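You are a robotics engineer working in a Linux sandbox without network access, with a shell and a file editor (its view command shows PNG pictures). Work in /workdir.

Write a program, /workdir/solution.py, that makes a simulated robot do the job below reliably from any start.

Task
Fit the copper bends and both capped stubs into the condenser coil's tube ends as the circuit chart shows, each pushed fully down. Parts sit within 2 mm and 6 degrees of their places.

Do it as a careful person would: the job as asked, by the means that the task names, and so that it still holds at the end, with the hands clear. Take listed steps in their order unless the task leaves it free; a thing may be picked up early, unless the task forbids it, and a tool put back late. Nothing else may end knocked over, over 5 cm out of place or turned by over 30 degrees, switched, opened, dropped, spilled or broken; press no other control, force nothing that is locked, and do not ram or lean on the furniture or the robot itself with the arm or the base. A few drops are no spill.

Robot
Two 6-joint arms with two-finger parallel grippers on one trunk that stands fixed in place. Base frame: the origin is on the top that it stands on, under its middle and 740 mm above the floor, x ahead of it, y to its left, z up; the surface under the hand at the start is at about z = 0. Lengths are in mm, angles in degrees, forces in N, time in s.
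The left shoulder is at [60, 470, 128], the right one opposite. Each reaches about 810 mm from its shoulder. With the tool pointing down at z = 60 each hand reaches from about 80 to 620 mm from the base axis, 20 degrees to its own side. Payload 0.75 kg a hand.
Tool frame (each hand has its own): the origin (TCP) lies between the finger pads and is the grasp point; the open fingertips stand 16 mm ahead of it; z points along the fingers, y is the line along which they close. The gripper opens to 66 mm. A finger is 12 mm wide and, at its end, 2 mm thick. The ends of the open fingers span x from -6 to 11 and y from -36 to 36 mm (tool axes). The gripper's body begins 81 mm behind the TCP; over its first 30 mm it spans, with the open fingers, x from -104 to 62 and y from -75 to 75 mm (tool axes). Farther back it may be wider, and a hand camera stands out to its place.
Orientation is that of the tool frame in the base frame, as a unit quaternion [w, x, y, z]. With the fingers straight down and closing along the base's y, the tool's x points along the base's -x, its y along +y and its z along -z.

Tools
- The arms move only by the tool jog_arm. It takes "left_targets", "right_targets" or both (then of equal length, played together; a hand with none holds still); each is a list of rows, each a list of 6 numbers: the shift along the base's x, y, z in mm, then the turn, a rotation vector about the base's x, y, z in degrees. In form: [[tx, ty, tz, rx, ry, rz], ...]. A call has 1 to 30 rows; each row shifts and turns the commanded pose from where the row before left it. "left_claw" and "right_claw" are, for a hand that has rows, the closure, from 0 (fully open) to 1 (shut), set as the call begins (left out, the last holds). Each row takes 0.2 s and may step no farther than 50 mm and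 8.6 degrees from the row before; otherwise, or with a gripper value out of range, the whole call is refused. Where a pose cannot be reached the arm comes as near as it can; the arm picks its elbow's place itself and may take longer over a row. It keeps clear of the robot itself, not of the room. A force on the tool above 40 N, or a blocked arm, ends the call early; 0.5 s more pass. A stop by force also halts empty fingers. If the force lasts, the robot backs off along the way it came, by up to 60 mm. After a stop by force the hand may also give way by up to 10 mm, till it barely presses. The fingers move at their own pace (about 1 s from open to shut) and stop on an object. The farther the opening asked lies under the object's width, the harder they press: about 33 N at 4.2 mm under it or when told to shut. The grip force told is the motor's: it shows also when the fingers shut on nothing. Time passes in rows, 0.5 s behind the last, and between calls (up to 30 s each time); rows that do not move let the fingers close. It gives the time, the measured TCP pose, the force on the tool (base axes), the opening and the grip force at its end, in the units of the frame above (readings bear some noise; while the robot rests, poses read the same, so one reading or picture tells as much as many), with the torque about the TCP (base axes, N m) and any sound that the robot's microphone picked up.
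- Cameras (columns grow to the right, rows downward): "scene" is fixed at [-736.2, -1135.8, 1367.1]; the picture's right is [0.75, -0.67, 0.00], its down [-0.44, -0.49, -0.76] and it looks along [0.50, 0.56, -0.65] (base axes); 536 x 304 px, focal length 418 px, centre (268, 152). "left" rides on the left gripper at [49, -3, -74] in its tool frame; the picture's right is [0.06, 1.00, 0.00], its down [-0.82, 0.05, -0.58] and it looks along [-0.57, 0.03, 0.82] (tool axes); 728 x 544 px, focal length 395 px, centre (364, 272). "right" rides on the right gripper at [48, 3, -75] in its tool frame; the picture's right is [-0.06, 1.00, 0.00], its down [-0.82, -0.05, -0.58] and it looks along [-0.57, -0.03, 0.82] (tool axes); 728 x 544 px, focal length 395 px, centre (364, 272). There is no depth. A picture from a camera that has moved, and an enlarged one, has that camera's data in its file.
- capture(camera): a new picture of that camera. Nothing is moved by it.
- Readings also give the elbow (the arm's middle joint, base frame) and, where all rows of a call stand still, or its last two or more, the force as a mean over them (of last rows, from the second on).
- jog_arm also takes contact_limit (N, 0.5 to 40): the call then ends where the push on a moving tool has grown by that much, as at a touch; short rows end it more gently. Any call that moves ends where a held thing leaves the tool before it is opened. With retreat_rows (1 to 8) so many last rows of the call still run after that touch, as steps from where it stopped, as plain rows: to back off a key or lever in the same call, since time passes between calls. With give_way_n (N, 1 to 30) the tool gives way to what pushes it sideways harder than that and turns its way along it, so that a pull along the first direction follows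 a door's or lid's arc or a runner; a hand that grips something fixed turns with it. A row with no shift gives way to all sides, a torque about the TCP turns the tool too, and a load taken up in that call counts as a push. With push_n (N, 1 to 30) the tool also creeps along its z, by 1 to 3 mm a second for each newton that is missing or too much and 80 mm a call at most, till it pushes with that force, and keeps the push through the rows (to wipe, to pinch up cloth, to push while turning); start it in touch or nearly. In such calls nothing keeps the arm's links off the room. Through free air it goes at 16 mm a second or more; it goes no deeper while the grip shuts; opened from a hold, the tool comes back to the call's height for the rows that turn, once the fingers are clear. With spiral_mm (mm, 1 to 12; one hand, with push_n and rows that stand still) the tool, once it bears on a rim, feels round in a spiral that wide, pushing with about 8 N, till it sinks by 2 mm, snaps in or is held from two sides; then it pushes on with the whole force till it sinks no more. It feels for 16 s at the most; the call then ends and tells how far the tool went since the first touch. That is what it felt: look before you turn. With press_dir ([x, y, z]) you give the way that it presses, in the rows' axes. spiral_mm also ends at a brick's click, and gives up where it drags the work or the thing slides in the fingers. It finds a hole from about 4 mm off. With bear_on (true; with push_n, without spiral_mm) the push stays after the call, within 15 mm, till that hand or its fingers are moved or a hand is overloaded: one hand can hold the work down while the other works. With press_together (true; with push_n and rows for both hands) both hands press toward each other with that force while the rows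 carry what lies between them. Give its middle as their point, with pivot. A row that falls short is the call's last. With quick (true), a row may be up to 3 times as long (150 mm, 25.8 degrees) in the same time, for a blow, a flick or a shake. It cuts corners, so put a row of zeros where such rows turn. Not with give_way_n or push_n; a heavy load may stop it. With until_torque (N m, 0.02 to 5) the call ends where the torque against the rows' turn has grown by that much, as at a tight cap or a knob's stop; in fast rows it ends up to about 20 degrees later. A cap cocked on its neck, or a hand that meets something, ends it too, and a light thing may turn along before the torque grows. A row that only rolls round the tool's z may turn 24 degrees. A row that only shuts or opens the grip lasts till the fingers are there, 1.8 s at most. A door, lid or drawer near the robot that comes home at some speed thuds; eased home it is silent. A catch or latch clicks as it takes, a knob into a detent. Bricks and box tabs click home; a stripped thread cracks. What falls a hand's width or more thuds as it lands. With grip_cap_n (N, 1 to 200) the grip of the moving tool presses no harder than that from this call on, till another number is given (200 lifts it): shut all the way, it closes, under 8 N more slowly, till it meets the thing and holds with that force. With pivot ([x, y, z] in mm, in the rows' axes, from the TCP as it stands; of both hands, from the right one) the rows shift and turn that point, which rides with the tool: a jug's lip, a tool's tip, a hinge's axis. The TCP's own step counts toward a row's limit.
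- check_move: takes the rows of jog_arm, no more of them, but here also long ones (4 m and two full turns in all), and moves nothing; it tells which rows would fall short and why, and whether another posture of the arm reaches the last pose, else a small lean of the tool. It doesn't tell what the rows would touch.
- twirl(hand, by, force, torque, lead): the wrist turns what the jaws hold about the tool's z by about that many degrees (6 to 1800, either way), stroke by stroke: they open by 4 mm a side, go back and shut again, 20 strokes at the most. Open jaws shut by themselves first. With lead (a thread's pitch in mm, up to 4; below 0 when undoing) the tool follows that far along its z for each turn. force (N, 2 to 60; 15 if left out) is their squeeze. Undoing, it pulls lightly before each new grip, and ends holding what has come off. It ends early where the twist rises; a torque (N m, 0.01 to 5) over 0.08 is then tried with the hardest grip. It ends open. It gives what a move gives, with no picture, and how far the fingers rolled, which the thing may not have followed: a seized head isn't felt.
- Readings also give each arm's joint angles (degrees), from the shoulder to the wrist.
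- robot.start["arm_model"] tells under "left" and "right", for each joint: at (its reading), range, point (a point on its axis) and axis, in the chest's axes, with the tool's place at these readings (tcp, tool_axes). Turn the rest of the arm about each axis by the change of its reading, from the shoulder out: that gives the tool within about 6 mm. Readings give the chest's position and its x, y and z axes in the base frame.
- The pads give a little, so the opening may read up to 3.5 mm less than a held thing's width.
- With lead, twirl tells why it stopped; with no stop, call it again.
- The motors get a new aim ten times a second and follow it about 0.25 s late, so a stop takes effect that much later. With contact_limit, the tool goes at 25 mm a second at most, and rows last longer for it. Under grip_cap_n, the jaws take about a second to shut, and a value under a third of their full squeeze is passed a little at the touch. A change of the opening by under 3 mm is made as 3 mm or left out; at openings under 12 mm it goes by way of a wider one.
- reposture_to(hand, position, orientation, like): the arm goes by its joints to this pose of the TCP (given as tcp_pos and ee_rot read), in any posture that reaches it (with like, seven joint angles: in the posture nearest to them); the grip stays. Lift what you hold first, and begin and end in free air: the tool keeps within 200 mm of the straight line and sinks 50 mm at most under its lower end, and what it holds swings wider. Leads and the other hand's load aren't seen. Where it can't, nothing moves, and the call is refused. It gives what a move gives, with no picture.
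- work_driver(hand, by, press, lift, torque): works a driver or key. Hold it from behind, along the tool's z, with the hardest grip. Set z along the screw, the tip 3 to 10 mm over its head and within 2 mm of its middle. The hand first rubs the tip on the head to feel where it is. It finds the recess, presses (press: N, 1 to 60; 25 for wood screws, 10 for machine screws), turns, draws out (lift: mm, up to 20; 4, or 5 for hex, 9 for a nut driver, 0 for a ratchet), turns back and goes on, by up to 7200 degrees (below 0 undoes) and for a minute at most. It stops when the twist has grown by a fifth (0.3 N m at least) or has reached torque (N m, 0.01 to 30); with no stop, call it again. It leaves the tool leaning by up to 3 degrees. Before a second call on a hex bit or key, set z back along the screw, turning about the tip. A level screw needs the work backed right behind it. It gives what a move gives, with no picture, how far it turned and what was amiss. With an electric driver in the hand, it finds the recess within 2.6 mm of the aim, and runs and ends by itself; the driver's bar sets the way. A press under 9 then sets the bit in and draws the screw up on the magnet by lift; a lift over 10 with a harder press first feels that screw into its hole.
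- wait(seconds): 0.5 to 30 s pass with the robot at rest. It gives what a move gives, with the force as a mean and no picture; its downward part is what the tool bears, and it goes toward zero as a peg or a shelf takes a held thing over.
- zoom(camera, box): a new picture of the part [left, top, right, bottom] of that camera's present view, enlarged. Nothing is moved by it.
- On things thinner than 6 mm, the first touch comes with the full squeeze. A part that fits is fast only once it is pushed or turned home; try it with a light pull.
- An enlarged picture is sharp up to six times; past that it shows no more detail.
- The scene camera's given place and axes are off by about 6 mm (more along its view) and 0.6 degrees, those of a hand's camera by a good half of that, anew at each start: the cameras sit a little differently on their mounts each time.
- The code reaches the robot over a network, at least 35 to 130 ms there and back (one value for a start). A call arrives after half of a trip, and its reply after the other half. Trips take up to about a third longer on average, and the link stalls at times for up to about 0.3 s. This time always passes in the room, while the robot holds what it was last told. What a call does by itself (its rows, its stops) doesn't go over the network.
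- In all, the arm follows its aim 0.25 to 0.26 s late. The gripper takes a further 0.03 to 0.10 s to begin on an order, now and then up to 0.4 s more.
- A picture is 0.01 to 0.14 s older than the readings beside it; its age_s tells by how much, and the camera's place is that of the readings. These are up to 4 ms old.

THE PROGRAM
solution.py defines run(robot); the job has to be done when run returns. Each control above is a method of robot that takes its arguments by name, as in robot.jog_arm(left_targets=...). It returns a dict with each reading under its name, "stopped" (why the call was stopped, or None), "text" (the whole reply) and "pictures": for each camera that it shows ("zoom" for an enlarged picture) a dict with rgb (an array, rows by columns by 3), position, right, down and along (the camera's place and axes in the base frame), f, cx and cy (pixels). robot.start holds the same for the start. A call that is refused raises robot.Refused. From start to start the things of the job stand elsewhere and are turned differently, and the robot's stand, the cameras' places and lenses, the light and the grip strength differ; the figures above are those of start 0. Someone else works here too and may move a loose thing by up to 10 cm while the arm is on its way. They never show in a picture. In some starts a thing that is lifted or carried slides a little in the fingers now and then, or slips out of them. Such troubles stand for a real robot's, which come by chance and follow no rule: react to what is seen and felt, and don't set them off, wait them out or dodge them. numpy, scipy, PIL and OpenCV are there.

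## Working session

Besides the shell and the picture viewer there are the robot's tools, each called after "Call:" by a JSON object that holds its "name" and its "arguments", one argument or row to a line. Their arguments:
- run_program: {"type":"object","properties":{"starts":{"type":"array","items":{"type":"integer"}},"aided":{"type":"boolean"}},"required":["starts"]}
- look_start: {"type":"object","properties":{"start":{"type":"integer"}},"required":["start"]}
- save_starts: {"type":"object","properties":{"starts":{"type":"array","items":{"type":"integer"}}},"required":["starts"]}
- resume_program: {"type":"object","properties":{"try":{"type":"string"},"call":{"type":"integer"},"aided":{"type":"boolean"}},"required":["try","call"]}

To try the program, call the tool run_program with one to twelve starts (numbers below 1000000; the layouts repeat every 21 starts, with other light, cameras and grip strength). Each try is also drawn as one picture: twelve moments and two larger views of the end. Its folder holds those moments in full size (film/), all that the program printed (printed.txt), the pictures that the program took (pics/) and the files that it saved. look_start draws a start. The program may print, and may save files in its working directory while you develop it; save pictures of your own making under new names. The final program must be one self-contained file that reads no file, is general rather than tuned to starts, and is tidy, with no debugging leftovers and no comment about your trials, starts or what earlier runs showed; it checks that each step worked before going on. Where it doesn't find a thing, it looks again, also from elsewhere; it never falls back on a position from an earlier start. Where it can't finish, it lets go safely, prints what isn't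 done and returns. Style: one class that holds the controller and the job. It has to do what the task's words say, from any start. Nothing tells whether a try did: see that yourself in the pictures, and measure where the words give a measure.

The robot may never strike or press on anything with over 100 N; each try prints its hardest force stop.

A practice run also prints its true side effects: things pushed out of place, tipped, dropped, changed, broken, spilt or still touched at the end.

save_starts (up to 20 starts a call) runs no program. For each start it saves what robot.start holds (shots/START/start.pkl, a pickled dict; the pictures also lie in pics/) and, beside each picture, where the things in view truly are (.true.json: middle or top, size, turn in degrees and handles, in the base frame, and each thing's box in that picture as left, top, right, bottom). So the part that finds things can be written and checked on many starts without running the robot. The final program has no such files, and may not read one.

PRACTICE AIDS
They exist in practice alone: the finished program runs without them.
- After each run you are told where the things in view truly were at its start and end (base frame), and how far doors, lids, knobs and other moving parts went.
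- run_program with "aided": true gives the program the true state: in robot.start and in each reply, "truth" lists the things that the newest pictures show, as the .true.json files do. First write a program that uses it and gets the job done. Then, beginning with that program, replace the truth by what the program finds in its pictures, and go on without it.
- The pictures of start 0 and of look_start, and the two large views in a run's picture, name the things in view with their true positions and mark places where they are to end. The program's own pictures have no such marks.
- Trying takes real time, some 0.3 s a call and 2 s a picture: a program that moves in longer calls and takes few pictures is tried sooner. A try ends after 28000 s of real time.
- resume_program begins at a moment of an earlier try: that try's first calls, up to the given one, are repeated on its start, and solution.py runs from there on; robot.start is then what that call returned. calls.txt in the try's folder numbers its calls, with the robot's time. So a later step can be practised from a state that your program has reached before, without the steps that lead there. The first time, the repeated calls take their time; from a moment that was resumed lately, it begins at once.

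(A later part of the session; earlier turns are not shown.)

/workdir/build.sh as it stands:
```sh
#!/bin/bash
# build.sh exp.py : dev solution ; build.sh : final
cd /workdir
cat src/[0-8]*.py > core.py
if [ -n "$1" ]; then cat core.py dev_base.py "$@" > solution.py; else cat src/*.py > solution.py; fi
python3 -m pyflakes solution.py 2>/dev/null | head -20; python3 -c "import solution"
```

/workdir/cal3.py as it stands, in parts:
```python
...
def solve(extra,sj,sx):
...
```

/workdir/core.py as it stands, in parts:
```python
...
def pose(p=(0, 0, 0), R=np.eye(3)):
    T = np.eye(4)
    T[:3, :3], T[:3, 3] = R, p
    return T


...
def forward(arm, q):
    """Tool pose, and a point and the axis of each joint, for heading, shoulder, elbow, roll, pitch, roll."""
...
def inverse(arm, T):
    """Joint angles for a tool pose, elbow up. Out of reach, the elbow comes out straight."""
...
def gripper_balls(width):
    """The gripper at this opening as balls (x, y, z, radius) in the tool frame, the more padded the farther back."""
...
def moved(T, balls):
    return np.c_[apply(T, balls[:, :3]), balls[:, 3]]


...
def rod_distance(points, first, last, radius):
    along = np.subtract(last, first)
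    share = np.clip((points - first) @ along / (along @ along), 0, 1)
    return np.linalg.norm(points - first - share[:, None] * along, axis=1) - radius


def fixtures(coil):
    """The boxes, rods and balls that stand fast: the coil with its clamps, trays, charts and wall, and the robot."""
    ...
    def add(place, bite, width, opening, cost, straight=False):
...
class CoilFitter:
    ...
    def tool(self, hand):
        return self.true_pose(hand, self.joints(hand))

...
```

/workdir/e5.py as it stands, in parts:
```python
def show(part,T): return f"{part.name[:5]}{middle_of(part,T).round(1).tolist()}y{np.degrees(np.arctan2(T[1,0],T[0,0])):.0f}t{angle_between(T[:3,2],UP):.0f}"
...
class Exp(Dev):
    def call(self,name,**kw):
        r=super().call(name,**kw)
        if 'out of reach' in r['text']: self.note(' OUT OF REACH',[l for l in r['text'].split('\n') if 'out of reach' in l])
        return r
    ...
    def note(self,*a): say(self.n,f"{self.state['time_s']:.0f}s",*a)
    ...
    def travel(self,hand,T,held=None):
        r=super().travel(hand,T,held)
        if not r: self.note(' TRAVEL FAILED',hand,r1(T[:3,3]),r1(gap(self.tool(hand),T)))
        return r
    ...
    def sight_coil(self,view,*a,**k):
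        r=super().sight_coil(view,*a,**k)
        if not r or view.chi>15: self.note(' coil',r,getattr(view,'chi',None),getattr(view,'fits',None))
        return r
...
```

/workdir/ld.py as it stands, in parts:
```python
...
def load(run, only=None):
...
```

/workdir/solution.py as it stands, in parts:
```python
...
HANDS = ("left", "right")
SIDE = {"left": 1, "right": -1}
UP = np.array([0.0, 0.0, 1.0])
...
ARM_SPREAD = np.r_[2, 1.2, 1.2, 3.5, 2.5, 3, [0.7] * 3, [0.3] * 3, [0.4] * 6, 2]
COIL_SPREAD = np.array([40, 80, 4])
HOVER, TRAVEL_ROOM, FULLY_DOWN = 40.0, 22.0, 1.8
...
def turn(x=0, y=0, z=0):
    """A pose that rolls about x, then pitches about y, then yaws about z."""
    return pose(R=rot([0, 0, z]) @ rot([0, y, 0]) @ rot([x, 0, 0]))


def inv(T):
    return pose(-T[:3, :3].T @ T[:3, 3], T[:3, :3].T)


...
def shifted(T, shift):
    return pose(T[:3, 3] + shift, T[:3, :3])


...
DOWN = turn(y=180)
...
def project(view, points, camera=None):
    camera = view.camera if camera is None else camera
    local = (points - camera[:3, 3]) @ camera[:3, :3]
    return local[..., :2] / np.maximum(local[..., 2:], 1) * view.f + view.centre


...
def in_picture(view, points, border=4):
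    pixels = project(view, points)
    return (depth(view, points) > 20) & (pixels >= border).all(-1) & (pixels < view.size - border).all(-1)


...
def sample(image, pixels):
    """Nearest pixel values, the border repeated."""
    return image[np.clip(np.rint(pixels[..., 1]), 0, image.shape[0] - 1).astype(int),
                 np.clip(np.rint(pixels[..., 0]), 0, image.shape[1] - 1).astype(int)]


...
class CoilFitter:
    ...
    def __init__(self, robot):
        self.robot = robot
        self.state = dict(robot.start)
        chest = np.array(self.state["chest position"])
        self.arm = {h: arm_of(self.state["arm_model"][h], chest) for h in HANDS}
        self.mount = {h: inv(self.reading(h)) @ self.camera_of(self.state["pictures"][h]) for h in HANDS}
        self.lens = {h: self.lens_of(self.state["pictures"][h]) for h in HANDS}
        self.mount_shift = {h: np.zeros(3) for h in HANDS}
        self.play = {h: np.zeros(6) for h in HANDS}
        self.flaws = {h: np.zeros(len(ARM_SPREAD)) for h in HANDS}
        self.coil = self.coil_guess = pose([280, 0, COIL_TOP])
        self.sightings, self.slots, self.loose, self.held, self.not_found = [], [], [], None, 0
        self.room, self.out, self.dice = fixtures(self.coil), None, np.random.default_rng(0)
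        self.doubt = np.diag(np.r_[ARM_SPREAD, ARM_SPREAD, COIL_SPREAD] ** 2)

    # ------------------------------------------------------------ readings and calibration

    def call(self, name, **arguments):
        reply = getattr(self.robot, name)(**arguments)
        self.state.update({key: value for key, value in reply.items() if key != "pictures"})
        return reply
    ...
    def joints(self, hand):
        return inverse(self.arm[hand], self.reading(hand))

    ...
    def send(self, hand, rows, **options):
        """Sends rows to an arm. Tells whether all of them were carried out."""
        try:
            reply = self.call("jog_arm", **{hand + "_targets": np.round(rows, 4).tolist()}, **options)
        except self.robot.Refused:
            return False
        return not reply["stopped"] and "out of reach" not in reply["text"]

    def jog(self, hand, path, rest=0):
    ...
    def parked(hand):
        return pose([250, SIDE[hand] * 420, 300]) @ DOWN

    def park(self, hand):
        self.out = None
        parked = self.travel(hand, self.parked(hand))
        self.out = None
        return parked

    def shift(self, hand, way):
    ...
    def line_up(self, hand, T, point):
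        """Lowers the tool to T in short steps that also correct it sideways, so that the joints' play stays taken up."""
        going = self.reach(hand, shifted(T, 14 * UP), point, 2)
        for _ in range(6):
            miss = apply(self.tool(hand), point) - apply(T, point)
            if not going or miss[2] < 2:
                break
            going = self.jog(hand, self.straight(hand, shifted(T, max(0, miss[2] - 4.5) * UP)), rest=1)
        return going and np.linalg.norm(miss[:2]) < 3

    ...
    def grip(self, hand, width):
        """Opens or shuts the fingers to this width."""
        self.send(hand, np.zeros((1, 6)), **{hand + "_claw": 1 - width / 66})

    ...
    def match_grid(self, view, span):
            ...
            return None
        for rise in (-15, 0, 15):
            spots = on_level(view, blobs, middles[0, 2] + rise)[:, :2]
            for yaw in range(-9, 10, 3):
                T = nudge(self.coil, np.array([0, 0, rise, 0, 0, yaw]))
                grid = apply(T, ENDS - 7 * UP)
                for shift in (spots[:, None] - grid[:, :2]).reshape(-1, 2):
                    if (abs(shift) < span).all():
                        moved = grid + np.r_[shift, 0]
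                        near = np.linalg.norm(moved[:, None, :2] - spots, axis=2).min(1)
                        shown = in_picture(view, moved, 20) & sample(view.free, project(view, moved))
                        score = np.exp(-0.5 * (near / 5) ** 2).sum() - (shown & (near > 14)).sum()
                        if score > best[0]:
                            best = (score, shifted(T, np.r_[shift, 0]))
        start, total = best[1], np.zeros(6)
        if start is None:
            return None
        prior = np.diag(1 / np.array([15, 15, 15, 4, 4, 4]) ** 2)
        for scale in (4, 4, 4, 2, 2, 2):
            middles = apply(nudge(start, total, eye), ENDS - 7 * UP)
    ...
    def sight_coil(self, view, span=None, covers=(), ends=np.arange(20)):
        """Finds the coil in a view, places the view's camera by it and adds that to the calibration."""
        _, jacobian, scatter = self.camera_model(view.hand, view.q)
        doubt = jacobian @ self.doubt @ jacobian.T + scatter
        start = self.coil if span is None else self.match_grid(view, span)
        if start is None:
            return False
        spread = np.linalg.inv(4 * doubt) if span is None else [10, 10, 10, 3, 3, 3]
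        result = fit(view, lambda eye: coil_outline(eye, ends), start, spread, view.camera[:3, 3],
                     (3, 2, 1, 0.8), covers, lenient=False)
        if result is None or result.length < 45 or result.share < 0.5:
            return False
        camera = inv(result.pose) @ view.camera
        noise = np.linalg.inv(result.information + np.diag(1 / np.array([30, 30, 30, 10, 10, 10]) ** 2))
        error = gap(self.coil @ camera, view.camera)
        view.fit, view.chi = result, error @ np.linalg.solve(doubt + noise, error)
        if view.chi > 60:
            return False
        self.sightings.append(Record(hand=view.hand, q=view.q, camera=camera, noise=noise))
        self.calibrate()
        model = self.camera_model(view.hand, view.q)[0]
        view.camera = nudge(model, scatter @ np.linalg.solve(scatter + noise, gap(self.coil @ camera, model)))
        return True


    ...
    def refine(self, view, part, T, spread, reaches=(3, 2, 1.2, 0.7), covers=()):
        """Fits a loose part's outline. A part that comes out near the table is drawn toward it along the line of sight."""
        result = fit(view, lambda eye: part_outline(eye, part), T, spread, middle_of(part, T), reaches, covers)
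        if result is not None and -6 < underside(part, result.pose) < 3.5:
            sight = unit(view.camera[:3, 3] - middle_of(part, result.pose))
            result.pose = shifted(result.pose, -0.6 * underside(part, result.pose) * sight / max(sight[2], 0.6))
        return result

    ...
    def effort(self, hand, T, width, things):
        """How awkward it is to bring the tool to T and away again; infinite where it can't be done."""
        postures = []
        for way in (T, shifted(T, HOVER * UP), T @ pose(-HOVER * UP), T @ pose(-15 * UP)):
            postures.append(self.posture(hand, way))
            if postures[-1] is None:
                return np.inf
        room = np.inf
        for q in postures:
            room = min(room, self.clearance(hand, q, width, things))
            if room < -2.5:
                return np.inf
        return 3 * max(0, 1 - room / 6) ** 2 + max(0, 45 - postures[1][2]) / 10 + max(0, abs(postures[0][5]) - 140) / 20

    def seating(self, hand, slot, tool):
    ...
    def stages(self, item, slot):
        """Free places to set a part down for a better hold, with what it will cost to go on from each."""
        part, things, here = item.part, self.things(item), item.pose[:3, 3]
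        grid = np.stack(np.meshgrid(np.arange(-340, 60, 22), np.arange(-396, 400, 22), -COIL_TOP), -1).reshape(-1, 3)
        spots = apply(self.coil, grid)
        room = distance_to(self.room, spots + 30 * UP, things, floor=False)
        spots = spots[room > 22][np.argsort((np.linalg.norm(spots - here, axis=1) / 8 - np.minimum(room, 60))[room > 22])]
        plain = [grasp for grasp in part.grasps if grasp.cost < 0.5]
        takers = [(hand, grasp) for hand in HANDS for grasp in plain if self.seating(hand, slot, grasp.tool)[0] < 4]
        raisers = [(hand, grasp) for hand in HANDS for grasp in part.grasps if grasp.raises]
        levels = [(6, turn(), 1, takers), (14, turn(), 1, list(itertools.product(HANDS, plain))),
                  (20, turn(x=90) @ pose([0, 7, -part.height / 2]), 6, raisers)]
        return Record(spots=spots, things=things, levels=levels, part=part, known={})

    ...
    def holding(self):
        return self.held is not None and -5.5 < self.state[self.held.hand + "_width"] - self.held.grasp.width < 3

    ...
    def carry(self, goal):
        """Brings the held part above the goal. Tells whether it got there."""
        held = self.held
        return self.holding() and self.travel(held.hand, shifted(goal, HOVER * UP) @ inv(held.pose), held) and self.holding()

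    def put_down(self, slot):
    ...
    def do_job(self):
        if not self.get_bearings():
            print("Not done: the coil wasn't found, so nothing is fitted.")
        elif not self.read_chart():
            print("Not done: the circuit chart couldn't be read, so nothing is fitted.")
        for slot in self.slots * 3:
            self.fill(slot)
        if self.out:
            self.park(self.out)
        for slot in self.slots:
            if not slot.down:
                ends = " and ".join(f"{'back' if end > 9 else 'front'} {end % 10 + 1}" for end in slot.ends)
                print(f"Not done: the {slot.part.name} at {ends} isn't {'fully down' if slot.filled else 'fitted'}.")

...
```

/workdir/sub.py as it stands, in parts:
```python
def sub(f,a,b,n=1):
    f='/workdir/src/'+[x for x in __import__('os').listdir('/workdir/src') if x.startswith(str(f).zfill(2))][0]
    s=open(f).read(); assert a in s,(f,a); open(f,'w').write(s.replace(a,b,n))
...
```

View /workdir/runs/015_start50/film.png

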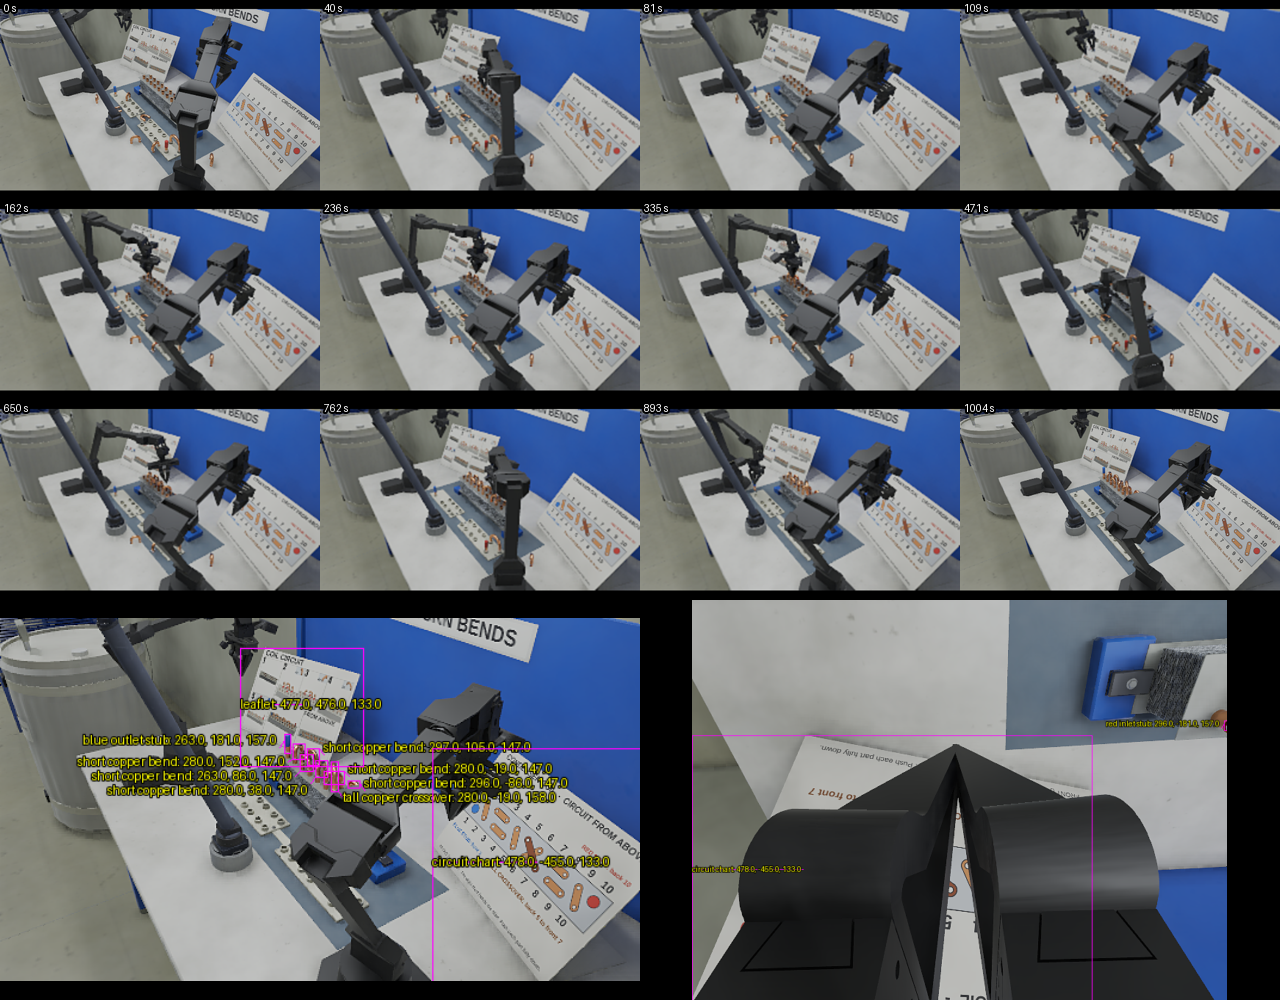

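```bash
cd /workdir && cat ld.py cl.py sub.py; ls runs; cat > t27.py <<'E'
import pickle, glob, sys
from core import *
np.set_printoptions(precision=1, suppress=True, linewidth=200)
import core
sys.modules['solution']=core
for f in sorted(glob.glob('runs/01*/dev.pkl')):
    try: d=pickle.load(open(f,'rb'))
    except Exception as e: print(f,e); continue
    me=d['me']
    for n,(name,kw,r) in enumerate(me['calls']):
        if 'meet the robot' in r.get('text',''):
            hand='left' if 'left_targets' in kw else 'right'
            w,x,y,z=r[hand+'_ee_rot']; T=pose(r[hand+'_tcp_pos'],Rotation.from_quat([x,y,z,w]).as_matrix())
            arm=me['arm'][hand]; q=inverse(arm,T)
            b=moved(T,gripper_balls(66))
            room=fixtures(me['coil'])
            dp=[(rod_distance(b[:,:3],*rod)-b[:,3]).min() for rod in room.rods]
            pts=forward(arm,q)[1]
            fa=np.linspace(pts[2],pts[3],8)
            print(f[5:16],n,hand,T[:3,3],'x',T[:3,0].round(2),'z',T[:3,2].round(2),'q',q,'rods',np.array(dp)[:4],'wrist',pts[3])
E
python3 t27.py
```

```text
import pickle, glob, os, cv2, numpy as np
from core import *
from mont import mont
np.set_printoptions(precision=2, suppress=True, linewidth=200)
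def load(run, only=None):
    d=pickle.load(open(f'runs/{run}/dev.pkl','rb'))
    fs=sorted(f for f in glob.glob(f'runs/{run}/pics/*.png') if not os.path.basename(f).startswith('000'))
    fs.sort(key=lambda f:int(os.path.basename(f).split('_')[0]))
    fs=fs[-len(d['views']):] if len(fs)>len(d['views']) else fs
    vs=[]
    for k,(v,f) in enumerate(zip(d['views'],fs)):
        v=Record(**v); v.file=f; v.id=int(os.path.basename(f).split('_')[0])
        if only is None or k in only:
            v.rgb=cv2.imread(f)[...,::-1].copy(); v.colours=colours(v.rgb)
            v.size=np.array(v.rgb.shape[1::-1]); v.free=beside_fingers(v)
        vs.append(v)
    return vs, Record(**d['me'])
def draw(v, pts, col=(0,255,0), im=None, k=1, r=1):
    im=cv2.resize(v.rgb[...,::-1],None,fx=k,fy=k,interpolation=cv2.INTER_CUBIC) if im is None else im
    for p in (project(v,pts) if pts.shape[1]==3 else pts):
        p=(p+.5)*k-.5
        if abs(p).max()<1e4: cv2.circle(im,(int(p[0]*16),int(p[1]*16)),int(r*16),col,-1,cv2.LINE_AA,4)
    return im
def rect(v,T,ext,k=10):
    """picture warped onto the xz-plane of T"""
    x,z=np.meshgrid(np.arange(ext[0],ext[1],1/k),np.arange(ext[3],ext[2],-1/k))
    p=project(v,apply(T,np.stack([x,0*x,z],-1))).astype(np.float32)
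    im=cv2.remap(v.rgb[...,::-1].copy(),p[...,0],p[...,1],cv2.INTER_CUBIC)
    for a in range(int(np.ceil(ext[0]/10))*10,ext[1],10): cv2.line(im,(int((a-ext[0])*k),0),(int((a-ext[0])*k),im.shape[0]),(0,255,255),1)
    for a in range(int(np.ceil(ext[2]/10))*10,ext[3],10): cv2.line(im,(0,int((ext[3]-a)*k)),(im.shape[1],int((ext[3]-a)*k)),(0,255,255),1)
    return im
from ld import *
import sys
run=sys.argv[1]; a,b=map(int,sys.argv[2:4]); vs,me=load(run,[])
for k in range(a,min(b+1,len(me.calls)+1)):
    name,kw,r=me.calls[k-1]
    if name!='jog_arm': print(k,name,kw); continue
    h='left' if 'left_targets' in kw else 'right'; rows=np.array(kw[h+'_targets'])
    print(k,h,len(rows),rows.sum(0).round(1),{x:y for x,y in kw.items() if 'targets' not in x},'->',r[h+'_tcp_pos'],r[h+'_joint angles'],'F',r[h+'_force'],'w',r[h+'_width'],r['stopped'] or '', r['text'].split('chest axes')[-1].split('\n',1)[-1][:150].replace('\n',' '))
def sub(f,a,b,n=1):
    f='/workdir/src/'+[x for x in __import__('os').listdir('/workdir/src') if x.startswith(str(f).zfill(2))][0]
    s=open(f).read(); assert a in s,(f,a); open(f,'w').write(s.replace(a,b,n))
def cut(f,a,b,new):
    f='/workdir/src/'+[x for x in __import__('os').listdir('/workdir/src') if x.startswith(str(f).zfill(2))][0]
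    s=open(f).read(); i=s.index(a); j=s.index(b,i+1) if b else len(s); open(f,'w').write(s[:i]+new+s[j:])
002_start1
004_start4
005_start13
005_start17
006_start4
007_start0
007_start4
007_start7
008_start1
009_start7
010_start1
010_start7
011_start7
012_start1
012_start24
013_start0
013_start12
013_start16
013_start20
013_start5
013_start7
014_start25
014_start28
014_start29
014_start39
015_start31
015_start33
015_start37
015_start41
015_start42
015_start50
010_start1/ 42 left [136.7 355.2  72.7] x [-0.9  0.4  0. ] z [ 0.  0. -1.] q [-57.8 -24.3 140.9   1.2  64.6 -33.5] rods [274.2 269.  280.8 420.8] wrist [135.9 349.7 272.3]
010_start1/ 44 left [136.7 355.3  72. ] x [-0.9  0.4  0. ] z [ 0.  0. -1.] q [-57.8 -24.1 141.    1.2  64.5 -33.4] rods [273.8 268.7 280.6 421.1] wrist [136.2 349.3 271.6]
010_start1/ 45 left [136.7 355.3  72. ] x [-0.9  0.4  0. ] z [ 0.  0. -1.] q [-57.8 -24.1 141.    1.2  64.5 -33.4] rods [273.8 268.7 280.6 421.1] wrist [136.2 349.3 271.6]
010_start1/ 46 left [136.7 355.4  71.9] x [-0.9  0.4  0. ] z [ 0.  0. -1.] q [-57.8 -24.1 141.    1.2  64.5 -33.3] rods [273.8 268.8 280.7 421.2] wrist [136.2 349.4 271.5]
010_start1/ 47 left [136.7 355.4  71.8] x [-0.9  0.4  0. ] z [ 0.  0. -1.] q [-57.8 -24.1 141.    1.2  64.5 -33.3] rods [273.8 268.8 280.6 421.2] wrist [136.2 349.4 271.4]
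010_start1/ 48 left [136.7 355.4  71.8] x [-0.9  0.4  0. ] z [ 0.  0. -1.] q [-57.8 -24.1 141.    1.2  64.5 -33.3] rods [273.8 268.8 280.6 421.2] wrist [136.2 349.4 271.4]
010_start1/ 49 left [136.7 355.4  71.7] x [-0.9  0.4  0. ] z [ 0.  0. -1.] q [-57.8 -24.1 141.    1.2  64.4 -33.3] rods [273.7 268.8 280.6 421.3] wrist [136.2 349.4 271.3]
015_start42 251 right [157.7  39.9  97.1] x [-0.7  0.1 -0.8] z [ 0.7 -0.1 -0.7] q [ 95.6  51.2  56.2 -47.4  85.8 112.6] rods [ 66.3  35.6  14.6 239.4] wrist [  9.1  51.9 230. ]
015_start42 257 right [166.9  66.2  62.9] x [-0.7  0.1 -0.7] z [ 0.7 -0.  -0.7] q [ 93.9  57.4  50.3 -46.2  82.1 111.4] rods [ 59.4  43.5  30.9 274.1] wrist [ 23.3  72.1 201.6]
015_start50 305 left [54.5 86.7 20.6] x [ 0.6 -0.3 -0.7] z [-0.7  0.3 -0.7] q [-74.2  48.   78.6 -33.3  90.4 141. ] rods [  5.7   7.8  22.1 339.3] wrist [187.5  19.6 153.8]
015_start50 308 left [50.5 87.7 24.1] x [ 0.6 -0.3 -0.7] z [-0.7  0.3 -0.7] q [-74.6  46.6  79.9 -33.6  89.3 141.3] rods [  4.9   5.4  18.9 334.1] wrist [182.9  23.2 159.2]
015_start50 321 left [55.5 85.4 21.8] x [ 0.6 -0.3 -0.7] z [-0.7  0.3 -0.7] q [-74.1  47.6  78.8 -33.3  89.9 141.2] rods [  6.1   8.2  22.1 338.4] wrist [188.1  20.5 156.4]
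```

```bash
cd /workdir && cat > t28.py <<'E'
import pickle, glob, sys
from core import *
np.set_printoptions(precision=1, suppress=True, linewidth=200)
import core
sys.modules['solution']=core
out=[]
for f in sorted(glob.glob('runs/01[1-9]*/dev.pkl')):
    try: d=pickle.load(open(f,'rb'))
    except Exception as e: print(f,e); continue
    me=d['me']; room=fixtures(me['coil'])
    for n,(name,kw,r) in enumerate(me['calls']):
        if name!='jog_arm': continue
        hand='left' if 'left_targets' in kw else 'right'
        w,x,y,z=r[hand+'_ee_rot']; T=pose(r[hand+'_tcp_pos'],Rotation.from_quat([x,y,z,w]).as_matrix())
        arm=me['arm'][hand]; q=inverse(arm,T)
        b=moved(T,gripper_balls(int(r[hand+'_width'])))
        dp=[(rod_distance(b[:,:3],*rod)-b[:,3]) for rod in room.rods[:3]]
        pts=forward(arm,q)[1]
        fa=np.linspace(pts[2],pts[3],8)
        out.append((min(x.min() for x in dp),f[5:16],n,hand,np.array([x.min() for x in dp]),gripper_balls(int(r[hand+'_width']))[dp[2].argmin()],T[:3,3],rod_distance(fa,*room.rods[2]).min(),'BAD' if 'meet the robot' in r['text'] else ''))
out.sort(key=lambda o:o[0]); last=None
for o in out[:150]:
    if last is None or (o[1],o[2]//8,o[-1])!=last: print(*o[1:])
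    last=(o[1],o[2]//8,o[-1])
E
python3 t28.py | head -60
```

```text
015_start42 172 left [49.  29.8 -7.9] [-100.    12.  -142.    15.7] [ 24.  113.6  62.4] 110.25930599904703 
012_start24 484 right [46.5 23.9 -5. ] [ 51.    0.  -87.   17.4] [ 7.  90.8 72. ] 59.84142178986049 
015_start42 174 left [24.3 18.5 -3.3] [-100.    12.  -142.    15.7] [ 23.9 107.8  22.2] 99.76143829913967 
012_start24 492 right [42.7  2.1 -0.5] [ 51.    0.  -87.   17.4] [ 10.4 106.1  42.8] 54.084408736873925 
012_start24 487 right [48.3 10.6  0.4] [ 51.    0.  -87.   17.4] [ 10.6 104.6  54.6] 57.40712489120854 
012_start24 493 right [43.7  3.   0.6] [ 51.    0.  -87.   17.4] [ 11.  107.1  43.5] 54.869040241756664 
015_start42 180 left [42.  25.7  0.7] [-100.    12.  -142.    15.7] [ 22.1 113.1  54.4] 112.03553170237964 
012_start24 486 right [47.6 11.8  0.8] [ 51.    0.  -87.   17.4] [ 11.6 103.1  55.6] 58.210190514947996 
012_start24 494 right [43.8  3.5  1.2] [ 51.    0.  -87.   17.4] [ 11.4 108.1  44. ] 54.71508516529906 
015_start42 175 left [25.8 23.1  1.6] [-100.    12.  -142.    15.7] [ 24.4 113.8  17.6] 101.47419770287391 
012_start24 490 right [54.  18.5  2. ] [ 51.    0.  -87.   17.4] [ 11.5 104.   65.3] 61.050013282324386 
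015_start42 448 right [41.1  2.1  6.9] [ 51.    0.  -87.   17.4] [ 19.7 112.2  38.8] 50.12554585145952 
015_start42 176 left [27.9 22.3  2.2] [-100.    12.  -142.    15.7] [ 22.6 113.1  22.8] 104.29001712190029 
012_start24 489 right [51.7 17.2  2.6] [ 51.    0.  -87.   17.4] [ 13.1 103.2  62.6] 61.350437482571266 
015_start42 177 left [25.9 21.2  3.1] [-100.    12.  -142.    15.7] [ 22.2 111.1  20.2] 105.31306580608174 
015_start41 317 right [50.1 50.7  4.1] [-101.    12.  -103.    14.7] [   1.  -108.8   40. ] 145.44411882754414 
015_start42 449 right [44.2  5.   9.2] [ 51.    0.  -87.   17.4] [ 20.9 114.4  41.4] 51.67495985091078 
015_start42 439 right [51.3 22.2  5.5] [ 51.    0.  -87.   17.4] [ 17.1 100.2  70.2] 56.56847756854833 
015_start42 447 right [45.8  5.5  8.8] [ 51.    0.  -87.   17.4] [ 19.7 115.8  44.1] 50.565879457910725 
015_start50 324 left [ 5.7  6.3 19.9] [-21.8  58.4 -36.    1.7] [50.2 87.6 23.6] 178.12943803960783 
015_start42 440 right [51.7 22.5  5.8] [ 51.    0.  -87.   17.4] [ 17.1 100.7  70.3] 56.6130619177913 
015_start42 450 right [45.4  6.1 10.7] [ 51.    0.  -87.   17.4] [ 21.4 116.4  42.2] 52.48983525605543 
015_start50 309 left [ 6.3  6.7 20.2] [-21.8  58.4 -36.    1.7] [50.4 87.8 24.1] 178.65516721435986 
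015_start50 308 left [ 6.3  6.7 20.2] [-21.8  58.4 -36.    1.7] [50.5 87.7 24.1] 178.73701034336023 BAD
015_start50 307 left [ 6.4  6.9 20.3] [-21.8  58.4 -36.    1.7] [50.8 87.4 24.4] 179.3462348421848 
015_start50 323 left [ 6.6  6.8 20.2] [-21.8  58.4 -36.    1.7] [51.4 87.  25.1] 179.48025794186805 
015_start41 382 right [38.9 10.4  6.8] [ -5.3 -77.  -73.    2.7] [  25.6 -102.1   43. ] 124.13681668491876 
012_start24 85 left [45.6 21.7  7.1] [ 20.  -77.  -73.    2.7] [51.7 97.  62.8] 94.76491217013076 
015_start42 442 right [47.1  9.2  7.2] [ 51.    0.  -87.   17.4] [ 19.4 110.   51.2] 52.14614961813484 
015_start41 381 right [32.9  9.6  7.3] [ -5.3 -77.  -73.    2.7] [  25.7 -102.9   41.6] 124.2708835649589 
015_start50 305 left [ 7.4  9.5 23.7] [-25.6  59.  -46.    2. ] [54.5 86.7 20.6] 180.82610609976842 BAD
015_start50 321 left [ 7.5  9.4 23.3] [-21.8  58.4 -36.    1.7] [55.5 85.4 21.8] 182.38660723702216 BAD
015_start41 380 right [32.9  8.7  8. ] [ -5.3 -77.  -73.    2.7] [  24.6 -104.3   40.1] 124.96393020837769 
014_start39 206 left [12.   8.2 20.9] [-18.   77.  -73.    2.7] [ 31.9 119.5  27.3] 165.50342443072623 
015_start42 445 right [50.1 13.2  8.3] [ 51.    0.  -87.   17.4] [ 19.9 109.6  56.3] 54.597283752160436 
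012_start24 87 left [38.7  9.7  8.4] [ 20.  -77.  -73.    2.7] [58.4 97.7 47.5] 96.1660343697344 
014_start39 207 left [12.3  8.4 21.2] [-18.   77.  -73.    2.7] [ 32.1 120.8  26.5] 165.37300826223782 
015_start42 443 right [46.1  8.9  8.5] [ 51.    0.  -87.   17.4] [ 21.5 109.8  49.7] 54.543049579948644 
012_start24 88 left [43.8  9.5  8.6] [ 20.  -77.  -73.    2.7] [58.4 97.7 46.9] 96.2596473368722 
014_start29 303 left [44.1 15.3  8.7] [   0.     0.  -165.    45.4] [ 8.  98.9 73.7] 51.330481537037244 
015_start50 283 right [15.7  8.7 14.8] [ 51.    0.  -87.   17.4] [60.5 70.6 18.9] 86.02121660350396 
012_start24 86 left [46.  20.4  8.9] [ 20.  -77.  -73.    2.7] [53.8 98.5 61. ] 95.95429163566087 
014_start29 233 right [15.6  8.9 22.2] [ 20.   77.  -88.5   3.2] [ -7.6 146.8  19. ] 126.17948017047465 
014_start39 208 left [20.1  9.  21.8] [-18.   77.  -73.    2.7] [ 32.5 121.4  26.3] 165.84146651938804 
015_start50 306 left [ 9.1 10.9 24.4] [-21.8  58.4 -36.    1.7] [57.6 85.  24. ] 184.94825743475292 
012_start1/ 349 right [31.9  9.2 12. ] [-18.  -77.  -73.    2.7] [  23.5 -103.3   33.4] 127.04063257981056 
012_start24 495 right [62.4 32.1  9.2] [ 51.    0.  -87.   17.4] [ 11.6 107.6  75.8] 64.8770863120304 
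012_start1/ 350 right [38.8  9.2 11.5] [-18.  -77.  -73.    2.7] [  22.4 -103.    33.7] 127.35814153641724 
015_start50 322 left [ 9.5 10.8 24. ] [-21.8  58.4 -36.    1.7] [58.9 82.9 26.8] 186.52410854774232 
015_start41 379 right [34.1 12.6  9.8] [ -5.3 -77.  -73.    2.7] [  27.5 -102.7   42.3] 128.8124453249818 
015_start42 446 right [52.2 11.8  9.9] [ 51.    0.  -87.   17.4] [ 19.2 115.2  54.4] 53.1445991287092 
015_start41 378 right [40.3 23.5  9.9] [-18.  -77.  -73.    2.7] [  28.  -101.2   57.2] 130.9201511964904 
015_start42 444 right [49.1 12.9  9.9] [ 51.    0.  -87.   17.4] [ 22.6 109.9  55.2] 55.94812138987072 
015_start41 376 right [40.7 20.9 10.1] [-18.  -77.  -73.    2.7] [  28.4 -103.    55.3] 129.49227296054303 
015_start50 282 right [16.1 10.3 16.7] [ 51.    0.  -87.   17.4] [59.3 72.3 19. ] 86.46601838022914 
014_start29 305 left [34.4 10.5 16.1] [   0.     0.  -165.    45.4] [ 13.4 103.   53.3] 59.36612639667348 
015_start50 285 right [19.  10.7 17.4] [ 51.    0.  -87.   17.4] [62.4 75.3 19.2] 87.97701085262202 
014_start29 309 left [26.9 10.8 18.2] [   0.     0.  -165.    45.4] [ 18.1 107.6  37. ] 61.12926944968336 
015_start50 286 right [19.1 10.9 17.7] [ 51.    0.  -87.   17.4] [62.5 75.5 19.2] 88.07417077556043 
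015_start41 305 right [10.9 16.  30.6] [-25.6  59.5 -46.    2. ] [  -8.5 -108.4   16.8] 148.8378705602098 
```

```bash
cd /workdir && cp -r src tmp/src_015 && cat > tmp/p1.py <<'E'
from sub import *
sub(40,'''        self.sightings, self.slots, self.loose, self.held, self.not_found = [], [], [], None, 0
        self.room, self.out, self.dice = fixtures(self.coil), None, np.random.default_rng(0)
        self.doubt = np.diag(np.r_[ARM_SPREAD, ARM_SPREAD, COIL_SPREAD] ** 2)
''','''        self.doubt = np.diag(np.r_[ARM_SPREAD, ARM_SPREAD, COIL_SPREAD] ** 2)
        self.room = fixtures(self.coil)
        self.sightings, self.slots, self.loose = [], [], []
        self.barred = {h: [] for h in HANDS}
        self.held, self.out, self.not_found = None, None, 0
        self.dice = np.random.default_rng(0)
''')
sub(40,'''        return not reply["stopped"] and "out of reach" not in reply["text"]
''','''        if "out of reach" in reply["text"]:
            self.barred[hand].append(self.joints(hand))
            return False
        return not reply["stopped"]
''')
sub(40,'''        return pose([250, SIDE[hand] * 420, 300]) @ DOWN
''','''        return pose([250, SIDE[hand] * 420, 300]) @ turn(z=-SIDE[hand] * 90) @ DOWN
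''')
sub(40,'''        view.fit, view.chi = result, error @ np.linalg.solve(doubt + noise, error)
        if view.chi > 60:
''','''        if error @ np.linalg.solve(doubt + noise, error) > 60:
''')
sub(40,'''                        moved = grid + np.r_[shift, 0]
                        near = np.linalg.norm(moved[:, None, :2] - spots, axis=2).min(1)
                        shown = in_picture(view, moved, 20) & sample(view.free, project(view, moved))
''','''                        laid = grid + np.r_[shift, 0]
                        near = np.linalg.norm(laid[:, None, :2] - spots, axis=2).min(1)
                        shown = in_picture(view, laid, 20) & sample(view.free, project(view, laid))
''')
sub(40,'''    def park(self, hand):
        self.out = None
        parked = self.travel(hand, self.parked(hand))
        self.out = None
        return parked
''','''    def park(self, hand):
        self.travel(hand, self.parked(hand))
        self.out = None
''')
sub(60,'''        return 3 * max(0, 1 - room / 6) ** 2 + max(0, 45 - postures[1][2]) / 10 + max(0, abs(postures[0][5]) - 140) / 20
''','''        refusals = sum(abs(np.array(postures) - q).max(1).min() < 12 for q in self.barred[hand])
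        stretch, twist = max(0, 45 - postures[1][2]), max(0, abs(postures[0][5]) - 140)
        return 3 * max(0, 1 - room / 6) ** 2 + stretch / 10 + twist / 20 + 4 * refusals
''')
sub(60,'''        spots = spots[room > 22][np.argsort((np.linalg.norm(spots - here, axis=1) / 8 - np.minimum(room, 60))[room > 22])]
''','''        by_trunk = np.maximum(0, 170 - np.linalg.norm(spots, axis=1))
        costs = np.linalg.norm(spots - here, axis=1) / 8 + by_trunk / 2 - np.minimum(room, 60)
        spots = spots[room > 22][np.argsort(costs[room > 22])]
''')
sub(80,'''        if self.out:
            self.park(self.out)
''','''        if self.out:
            self.park(self.out)
        for hand in HANDS:
            self.grip(hand, 66)
''')
sub(70,'''        return self.holding() and self.travel(held.hand, shifted(goal, HOVER * UP) @ inv(held.pose), held) and self.holding()
''','''        T = shifted(goal, HOVER * UP) @ inv(held.pose)
        return self.holding() and self.travel(held.hand, T, held) and self.holding()
''')
sub(50,'''"""Fits a loose part's outline. A part that comes out near the table is drawn toward it along the line of sight."""''','''"""Fits a loose part's outline. If it comes out near the table, it is drawn there along the line of sight."""''')
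sub(40,'''"""Lowers the tool to T in short steps that also correct it sideways, so that the joints' play stays taken up."""''','''"""Lowers the tool to T in short steps that correct it sideways, so that the joints' play stays taken up."""''')
E
PYTHONPATH=. python3 tmp/p1.py; python3 - <<'E'
s=open('/workdir/e5.py').read()
s=s.replace("if not r or view.chi>15: self.note(' coil',r,getattr(view,'chi',None),getattr(view,'fits',None))","if not r: self.note(' coil',r,getattr(view,'fits',None))")
open('/workdir/e5.py','w').write(s)
E
./build.sh; awk 'length>120{print FILENAME": "FNR": "length}' solution.py; python3 -m pycodestyle --max-line-length=120 solution.py 2>&1 | head -20; cat tplan.py t24.py
```

```text
python3.13: No module named pycodestyle
from ld import *
import time,sys,json
CH=[(10,1),(11,12),(2,3),(13,4),(5,15),(16,17),(7,8),(18,9)]
def world(s):
    class R: pass
    r=R(); r.start=pickle.load(open(f'shots/{s}/start.pkl','rb')); me=CoilFitter(r); tr={}
    for f in glob.glob(f'shots/{s}/**/*.true.json',recursive=True):
        j=json.load(open(f))
        for t in (j if isinstance(j,list) else j['things']): tr[t['name'],tuple(t['centre'])]=t
    tr=list(tr.values()); y0=[t['centre'][1]+258 for t in tr if 'crossover' in t['name']]+[t['centre'][1]-260 for t in tr if 'blue' in t['name']]
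    me.coil=pose([279,y0[0],COIL_TOP]); me.room=fixtures(me.coil)
    me.slots=[Record(part=BEND,ends=e,filled=False) for e in CH]+[Record(part=CROSSOVER,ends=(14,6),filled=False),Record(part=BLUE_STUB,ends=(0,),filled=False),Record(part=RED_STUB,ends=(19,),filled=False)]
    for t in tr:
        part=[p for p,k in ((BEND,'short'),(CROSSOVER,'crossover'),(BLUE_STUB,'blue'),(RED_STUB,'red')) if k in t['name']]
        if part:
            p=part[0]; c=np.array(t['centre'])+[0,0,.8*(t['tilt']>60)]
            T=pose(c)@(turn(x=t['tilt'],z=t['yaw']) if t['tilt']>45 else turn(y=t['tilt'],z=t['yaw']))@pose(-p.height/2*UP)
            me.loose.append(Record(part=p,pose=T,quality=1,failures=0))
    return me
def show(it): 
    T=it.pose; return f"{it.part.name[:5]}{middle_of(it.part,T).round().astype(int).tolist()}y{np.degrees(np.arctan2(T[1,0],T[0,0])):.0f}t{angle_between(T[:3,2],UP):.0f}"
if __name__=='__main__':
  for s in map(int,sys.argv[1:]):
    me=world(s); out=[]; t0=time.time()
    for slot in me.slots:
        for k in range(5):
            c=sorted([i for i in me.loose if i.part is slot.part],key=lambda i:-i.pose[1,3])
            if not c: break
            t=time.time()
            if k==0:
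                n=max(1,sum(not x.filled and x.part is slot.part and (me.place_of(x)[1,3]>me.coil[1,3])==(me.place_of(slot)[1,3]>me.coil[1,3]) for x in me.slots)); best=None
                for it in sorted(c[:n],key=lambda i:i.pose[0,3]):
                    r=me.plan(it,slot)
                    if best is None or r[0]<best[0][0]: best=(r,it)
                    if r[0]<4: break
                (cost,p),it=best
            else: cost,p=me.plan(it,slot)
            t=time.time()-t
            if p is None: out.append('NONE '+show(it)); me.loose=without(me.loose,it); break
            if cost>3 or t>4: out.append(f"{show(it)} {p.hand[0]} c{cost:.1f} g{p.grasp.cost:.1f} w{p.grasp.width:.0f} l{angle_between((it.pose@p.grasp.tool)[:3,2],-UP):.0f} {'D' if p.direct else 'S'} {t:.0f}s")
            if p.direct: me.loose=without(me.loose,it); break
            it.pose=me.staging(p.hand,me.stages(it,slot),p.grasp.tool,p.grasp.opening)[1]; out[-1]+=' ->'+show(it)
        slot.filled=True
    print(s,me.coil[1,3],round(time.time()-t0),'s\n   '+'\n   '.join(out),flush=True)
from tplan import *
me=world(8); slot=me.slots[7]
for s in me.slots[:7]: s.filled=True
for c,yaw,tilt in (((331,80,21.5),-71,0),((331,-19,21.5),90,0),((345,0,21.5),0,0),((345,0,6.35),30,90),((345,0,6.35),-90,90),((345,0,6.35),90,90),((350,150,6.35),180,90),((380,0,6.35),0,90)):
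    it=Record(part=BEND,pose=pose(c)@turn(x=tilt,z=yaw)@pose(-21.5*UP),quality=1,failures=0); me.loose=[it]
    t=time.time(); cost,p=me.plan(it,slot)
    print(show(it),round(cost,1),p and (p.hand,p.grasp.cost,p.grasp.width,p.direct,(it.pose@p.grasp.tool)[:3,2].round(2),me.posture(p.hand,it.pose@p.grasp.tool)),round(time.time()-t))
```

```bash
cd /workdir && cat > e9.py <<'E'

_Exp=Exp
class Exp(_Exp):
    """lets each kind of part fall once, to try the recovery"""
    KEEP=[0,7,8,9,10]; RANGE=(0.02,0.6); cut=None
    def read_chart(self):
        r=super().read_chart(); self.slots=[self.slots[k] for k in self.KEEP]; self.done=set()
        self.rng=np.random.default_rng(int(abs(self.robot.start['left_tcp_pos'][0])*10)); return r
    def insert(self,slot):
        if slot.ends not in self.done:
            self.done.add(slot.ends); self.cut=self.rng.uniform(*self.RANGE)
        r=super().insert(slot); self.cut=None; return r
    def jog(self,hand,path,rest=0):
        if self.cut is None or not self.held or hand!=self.held.hand: return super().jog(hand,path,rest)
        n=min(len(path),1+int(self.cut*len(path))); self.cut=None
        super().jog(hand,path[:n],1); self.note('INJECT',show(self.held.part,self.tool(hand)@self.held.pose))
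        self.grip(hand,self.held.grasp.width+6); self.grip(hand,0); self.call('wait',seconds=1.5)
        c=self.call('capture',camera='scene'); self.note('  now',[ (t['name'][:5],t['centre'],t['tilt']) for t in c.get('truth',[]) if self.held.part.name[:4] in t['name']])
        self.views.append(Record(n=self.n,scene=True))
        return False
E
./build.sh e5.py e9.py
```

```text
(no output)
```

Call:
{"name": "run_program", "arguments": {
  "starts": [2,5,6],
  "aided": true
}}

```text
start 2: the program ran to its end; ended at 899 s after 714 calls; force stops 0; side effects: cc bend1 on the floor; picture: runs/016_start2/film.png
truly, at the start (base frame, mm): short copper bend middle [216.0, 280.0, 22.0], turned 158.0 degrees; short copper bend middle [23.0, 292.0, 22.0], turned 147.0 degrees; short copper bend middle [209.0, 13.0, 22.0], turned -37.0 degrees; short copper bend middle [216.0, 201.0, 22.0], turned -116.0 degrees; short copper bend middle [126.0, 202.0, 32.0], turned -156.0 degrees; short copper bend middle [-36.0, -111.0, 22.0], turned -6.0 degrees; short copper bend middle [166.0, -388.0, 22.0], turned -40.0 degrees; short copper bend middle [104.0, -52.0, 32.0], turned -109.0 degrees; tall copper crossover middle [164.0, -258.0, 43.0], turned -90.0 degrees; blue outlet stub middle [116.0, 260.0, 42.0], turned -90.0 degrees; red inlet stub middle [116.0, -260.0, 42.0], turned -90.0 degrees; circuit chart middle [478.0, -455.0, 133.0], turned -106.0 degrees
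truly, at the end (base frame, mm): short copper bend middle [280.0, -153.0, 147.0], turned 30.0 degrees; short copper bend middle [209.0, 13.0, 22.0], turned -37.0 degrees; short copper bend middle [220.0, -39.0, 6.0], turned -159.0 degrees; short copper bend middle [280.0, 153.0, 147.0], turned 30.0 degrees; short copper bend middle [-36.0, -111.0, 22.0], turned -6.0 degrees; short copper bend middle [166.0, -388.0, 22.0], turned -40.0 degrees; short copper bend middle [104.0, -52.0, 32.0], turned -109.0 degrees; tall copper crossover middle [280.0, -19.0, 158.0], turned -120.0 degrees; blue outlet stub middle [140.0, 148.0, 27.0], turned -136.0 degrees; red inlet stub middle [212.0, -250.0, 8.0], turned 42.0 degrees; circuit chart middle [478.0, -455.0, 133.0], turned -106.0 degrees; leaflet middle [473.0, 472.0, 133.0], turned -70.0 degrees
Not done: the blue stub at front 1 isn't fitted.
Not done: the red stub at back 10 isn't fitted.

start 5: the program ran to its end; ended at 1125 s after 779 calls; force stops 2, the hardest at 52 N; side effects: none; picture: runs/016_start5/film.png
truly, at the start (base frame, mm): short copper bend middle [194.0, 277.0, 27.0], turned 15.0 degrees; short copper bend middle [-25.0, 303.0, 22.0], turned 105.0 degrees; short copper bend middle [154.0, 353.0, 27.0], turned -109.0 degrees; short copper bend middle [41.0, -94.0, 22.0], turned 177.0 degrees; short copper bend middle [73.0, 245.0, 27.0], turned 179.0 degrees; short copper bend middle [225.0, 171.0, 22.0], turned 121.0 degrees; short copper bend middle [115.0, 201.0, 32.0], turned 30.0 degrees; short copper bend middle [55.0, -247.0, 22.0], turned -111.0 degrees; tall copper crossover middle [164.0, -208.0, 43.0], turned -90.0 degrees; blue outlet stub middle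 [116.0, 310.0, 42.0], turned -90.0 degrees; red inlet stub middle [116.0, -210.0, 42.0], turned -90.0 degrees; circuit chart middle [478.0, -405.0, 133.0], turned -106.0 degrees; leaflet middle [478.0, 505.0, 133.0], turned -74.0 degrees
truly, at the end (base frame, mm): short copper bend middle [31.0, 137.0, 22.0], turned -123.0 degrees; short copper bend middle [280.0, 202.0, 147.0], turned 30.0 degrees; short copper bend middle [280.0, -102.0, 147.0], turned -150.0 degrees; short copper bend middle [41.0, -94.0, 22.0], turned 177.0 degrees; short copper bend middle [9.0, 80.0, 6.0], turned 83.0 degrees; short copper bend middle [225.0, 171.0, 22.0], turned 121.0 degrees; short copper bend middle [115.0, 201.0, 32.0], turned 30.0 degrees; short copper bend middle [55.0, -247.0, 22.0], turned -111.0 degrees; tall copper crossover middle [280.0, 31.0, 158.0], turned 60.0 degrees; blue outlet stub middle [215.0, 250.0, 8.0], turned 19.0 degrees; red inlet stub middle [134.0, -166.0, 18.0], turned 120.0 degrees; circuit chart middle [478.0, -405.0, 133.0], turned -106.0 degrees; leaflet middle [478.0, 505.0, 133.0], turned -74.0 degrees
Not done: the blue stub at front 1 isn't fitted.
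Not done: the red stub at back 10 isn't fitted.

start 6: the program ran to its end; ended at 1244 s after 855 calls; force stops 0; side effects: none; picture: runs/016_start6/film.png
truly, at the start (base frame, mm): short copper bend middle [194.0, 404.0, 22.0], turned -135.0 degrees; short copper bend middle [11.0, 223.0, 22.0], turned 122.0 degrees; short copper bend middle [174.0, 54.0, 6.0], turned -90.0 degrees; short copper bend middle [209.0, 57.0, 22.0], turned -95.0 degrees; short copper bend middle [92.0, -160.0, 27.0], turned -34.0 degrees; short copper bend middle [133.0, -338.0, 22.0], turned -32.0 degrees; short copper bend middle [226.0, -281.0, 22.0], turned -69.0 degrees; short copper bend middle [131.0, -88.0, 32.0], turned -105.0 degrees; tall copper crossover middle [164.0, -208.0, 43.0], turned -90.0 degrees; red inlet stub middle [116.0, -210.0, 42.0], turned -90.0 degrees; leaflet middle [472.0, 511.0, 133.0], turned -71.0 degrees; circuit chart middle [478.0, -405.0, 133.0], turned -106.0 degrees
truly, at the end (base frame, mm): short copper bend middle [36.0, 149.0, 6.0], turned -142.0 degrees; short copper bend middle [280.0, 203.0, 147.0], turned -150.0 degrees; short copper bend middle [280.0, -102.0, 147.0], turned -150.0 degrees; short copper bend middle [75.0, -39.0, 10.0], turned -105.0 degrees; short copper bend middle [92.0, -160.0, 27.0], turned -34.0 degrees; short copper bend middle [133.0, -338.0, 22.0], turned -32.0 degrees; short copper bend middle [226.0, -281.0, 22.0], turned -69.0 degrees; short copper bend middle [131.0, -88.0, 32.0], turned -105.0 degrees; tall copper crossover middle [280.0, 31.0, 158.0], turned 60.0 degrees; blue outlet stub middle [210.0, 259.0, 8.0], turned -178.0 degrees; red inlet stub middle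 [227.0, -216.0, 8.0], turned -178.0 degrees; circuit chart middle [478.0, -405.0, 133.0], turned -106.0 degrees; leaflet middle [472.0, 511.0, 133.0], turned -71.0 degrees
Not done: the blue stub at front 1 isn't fitted.
Not done: the red stub at back 10 isn't fitted.
```

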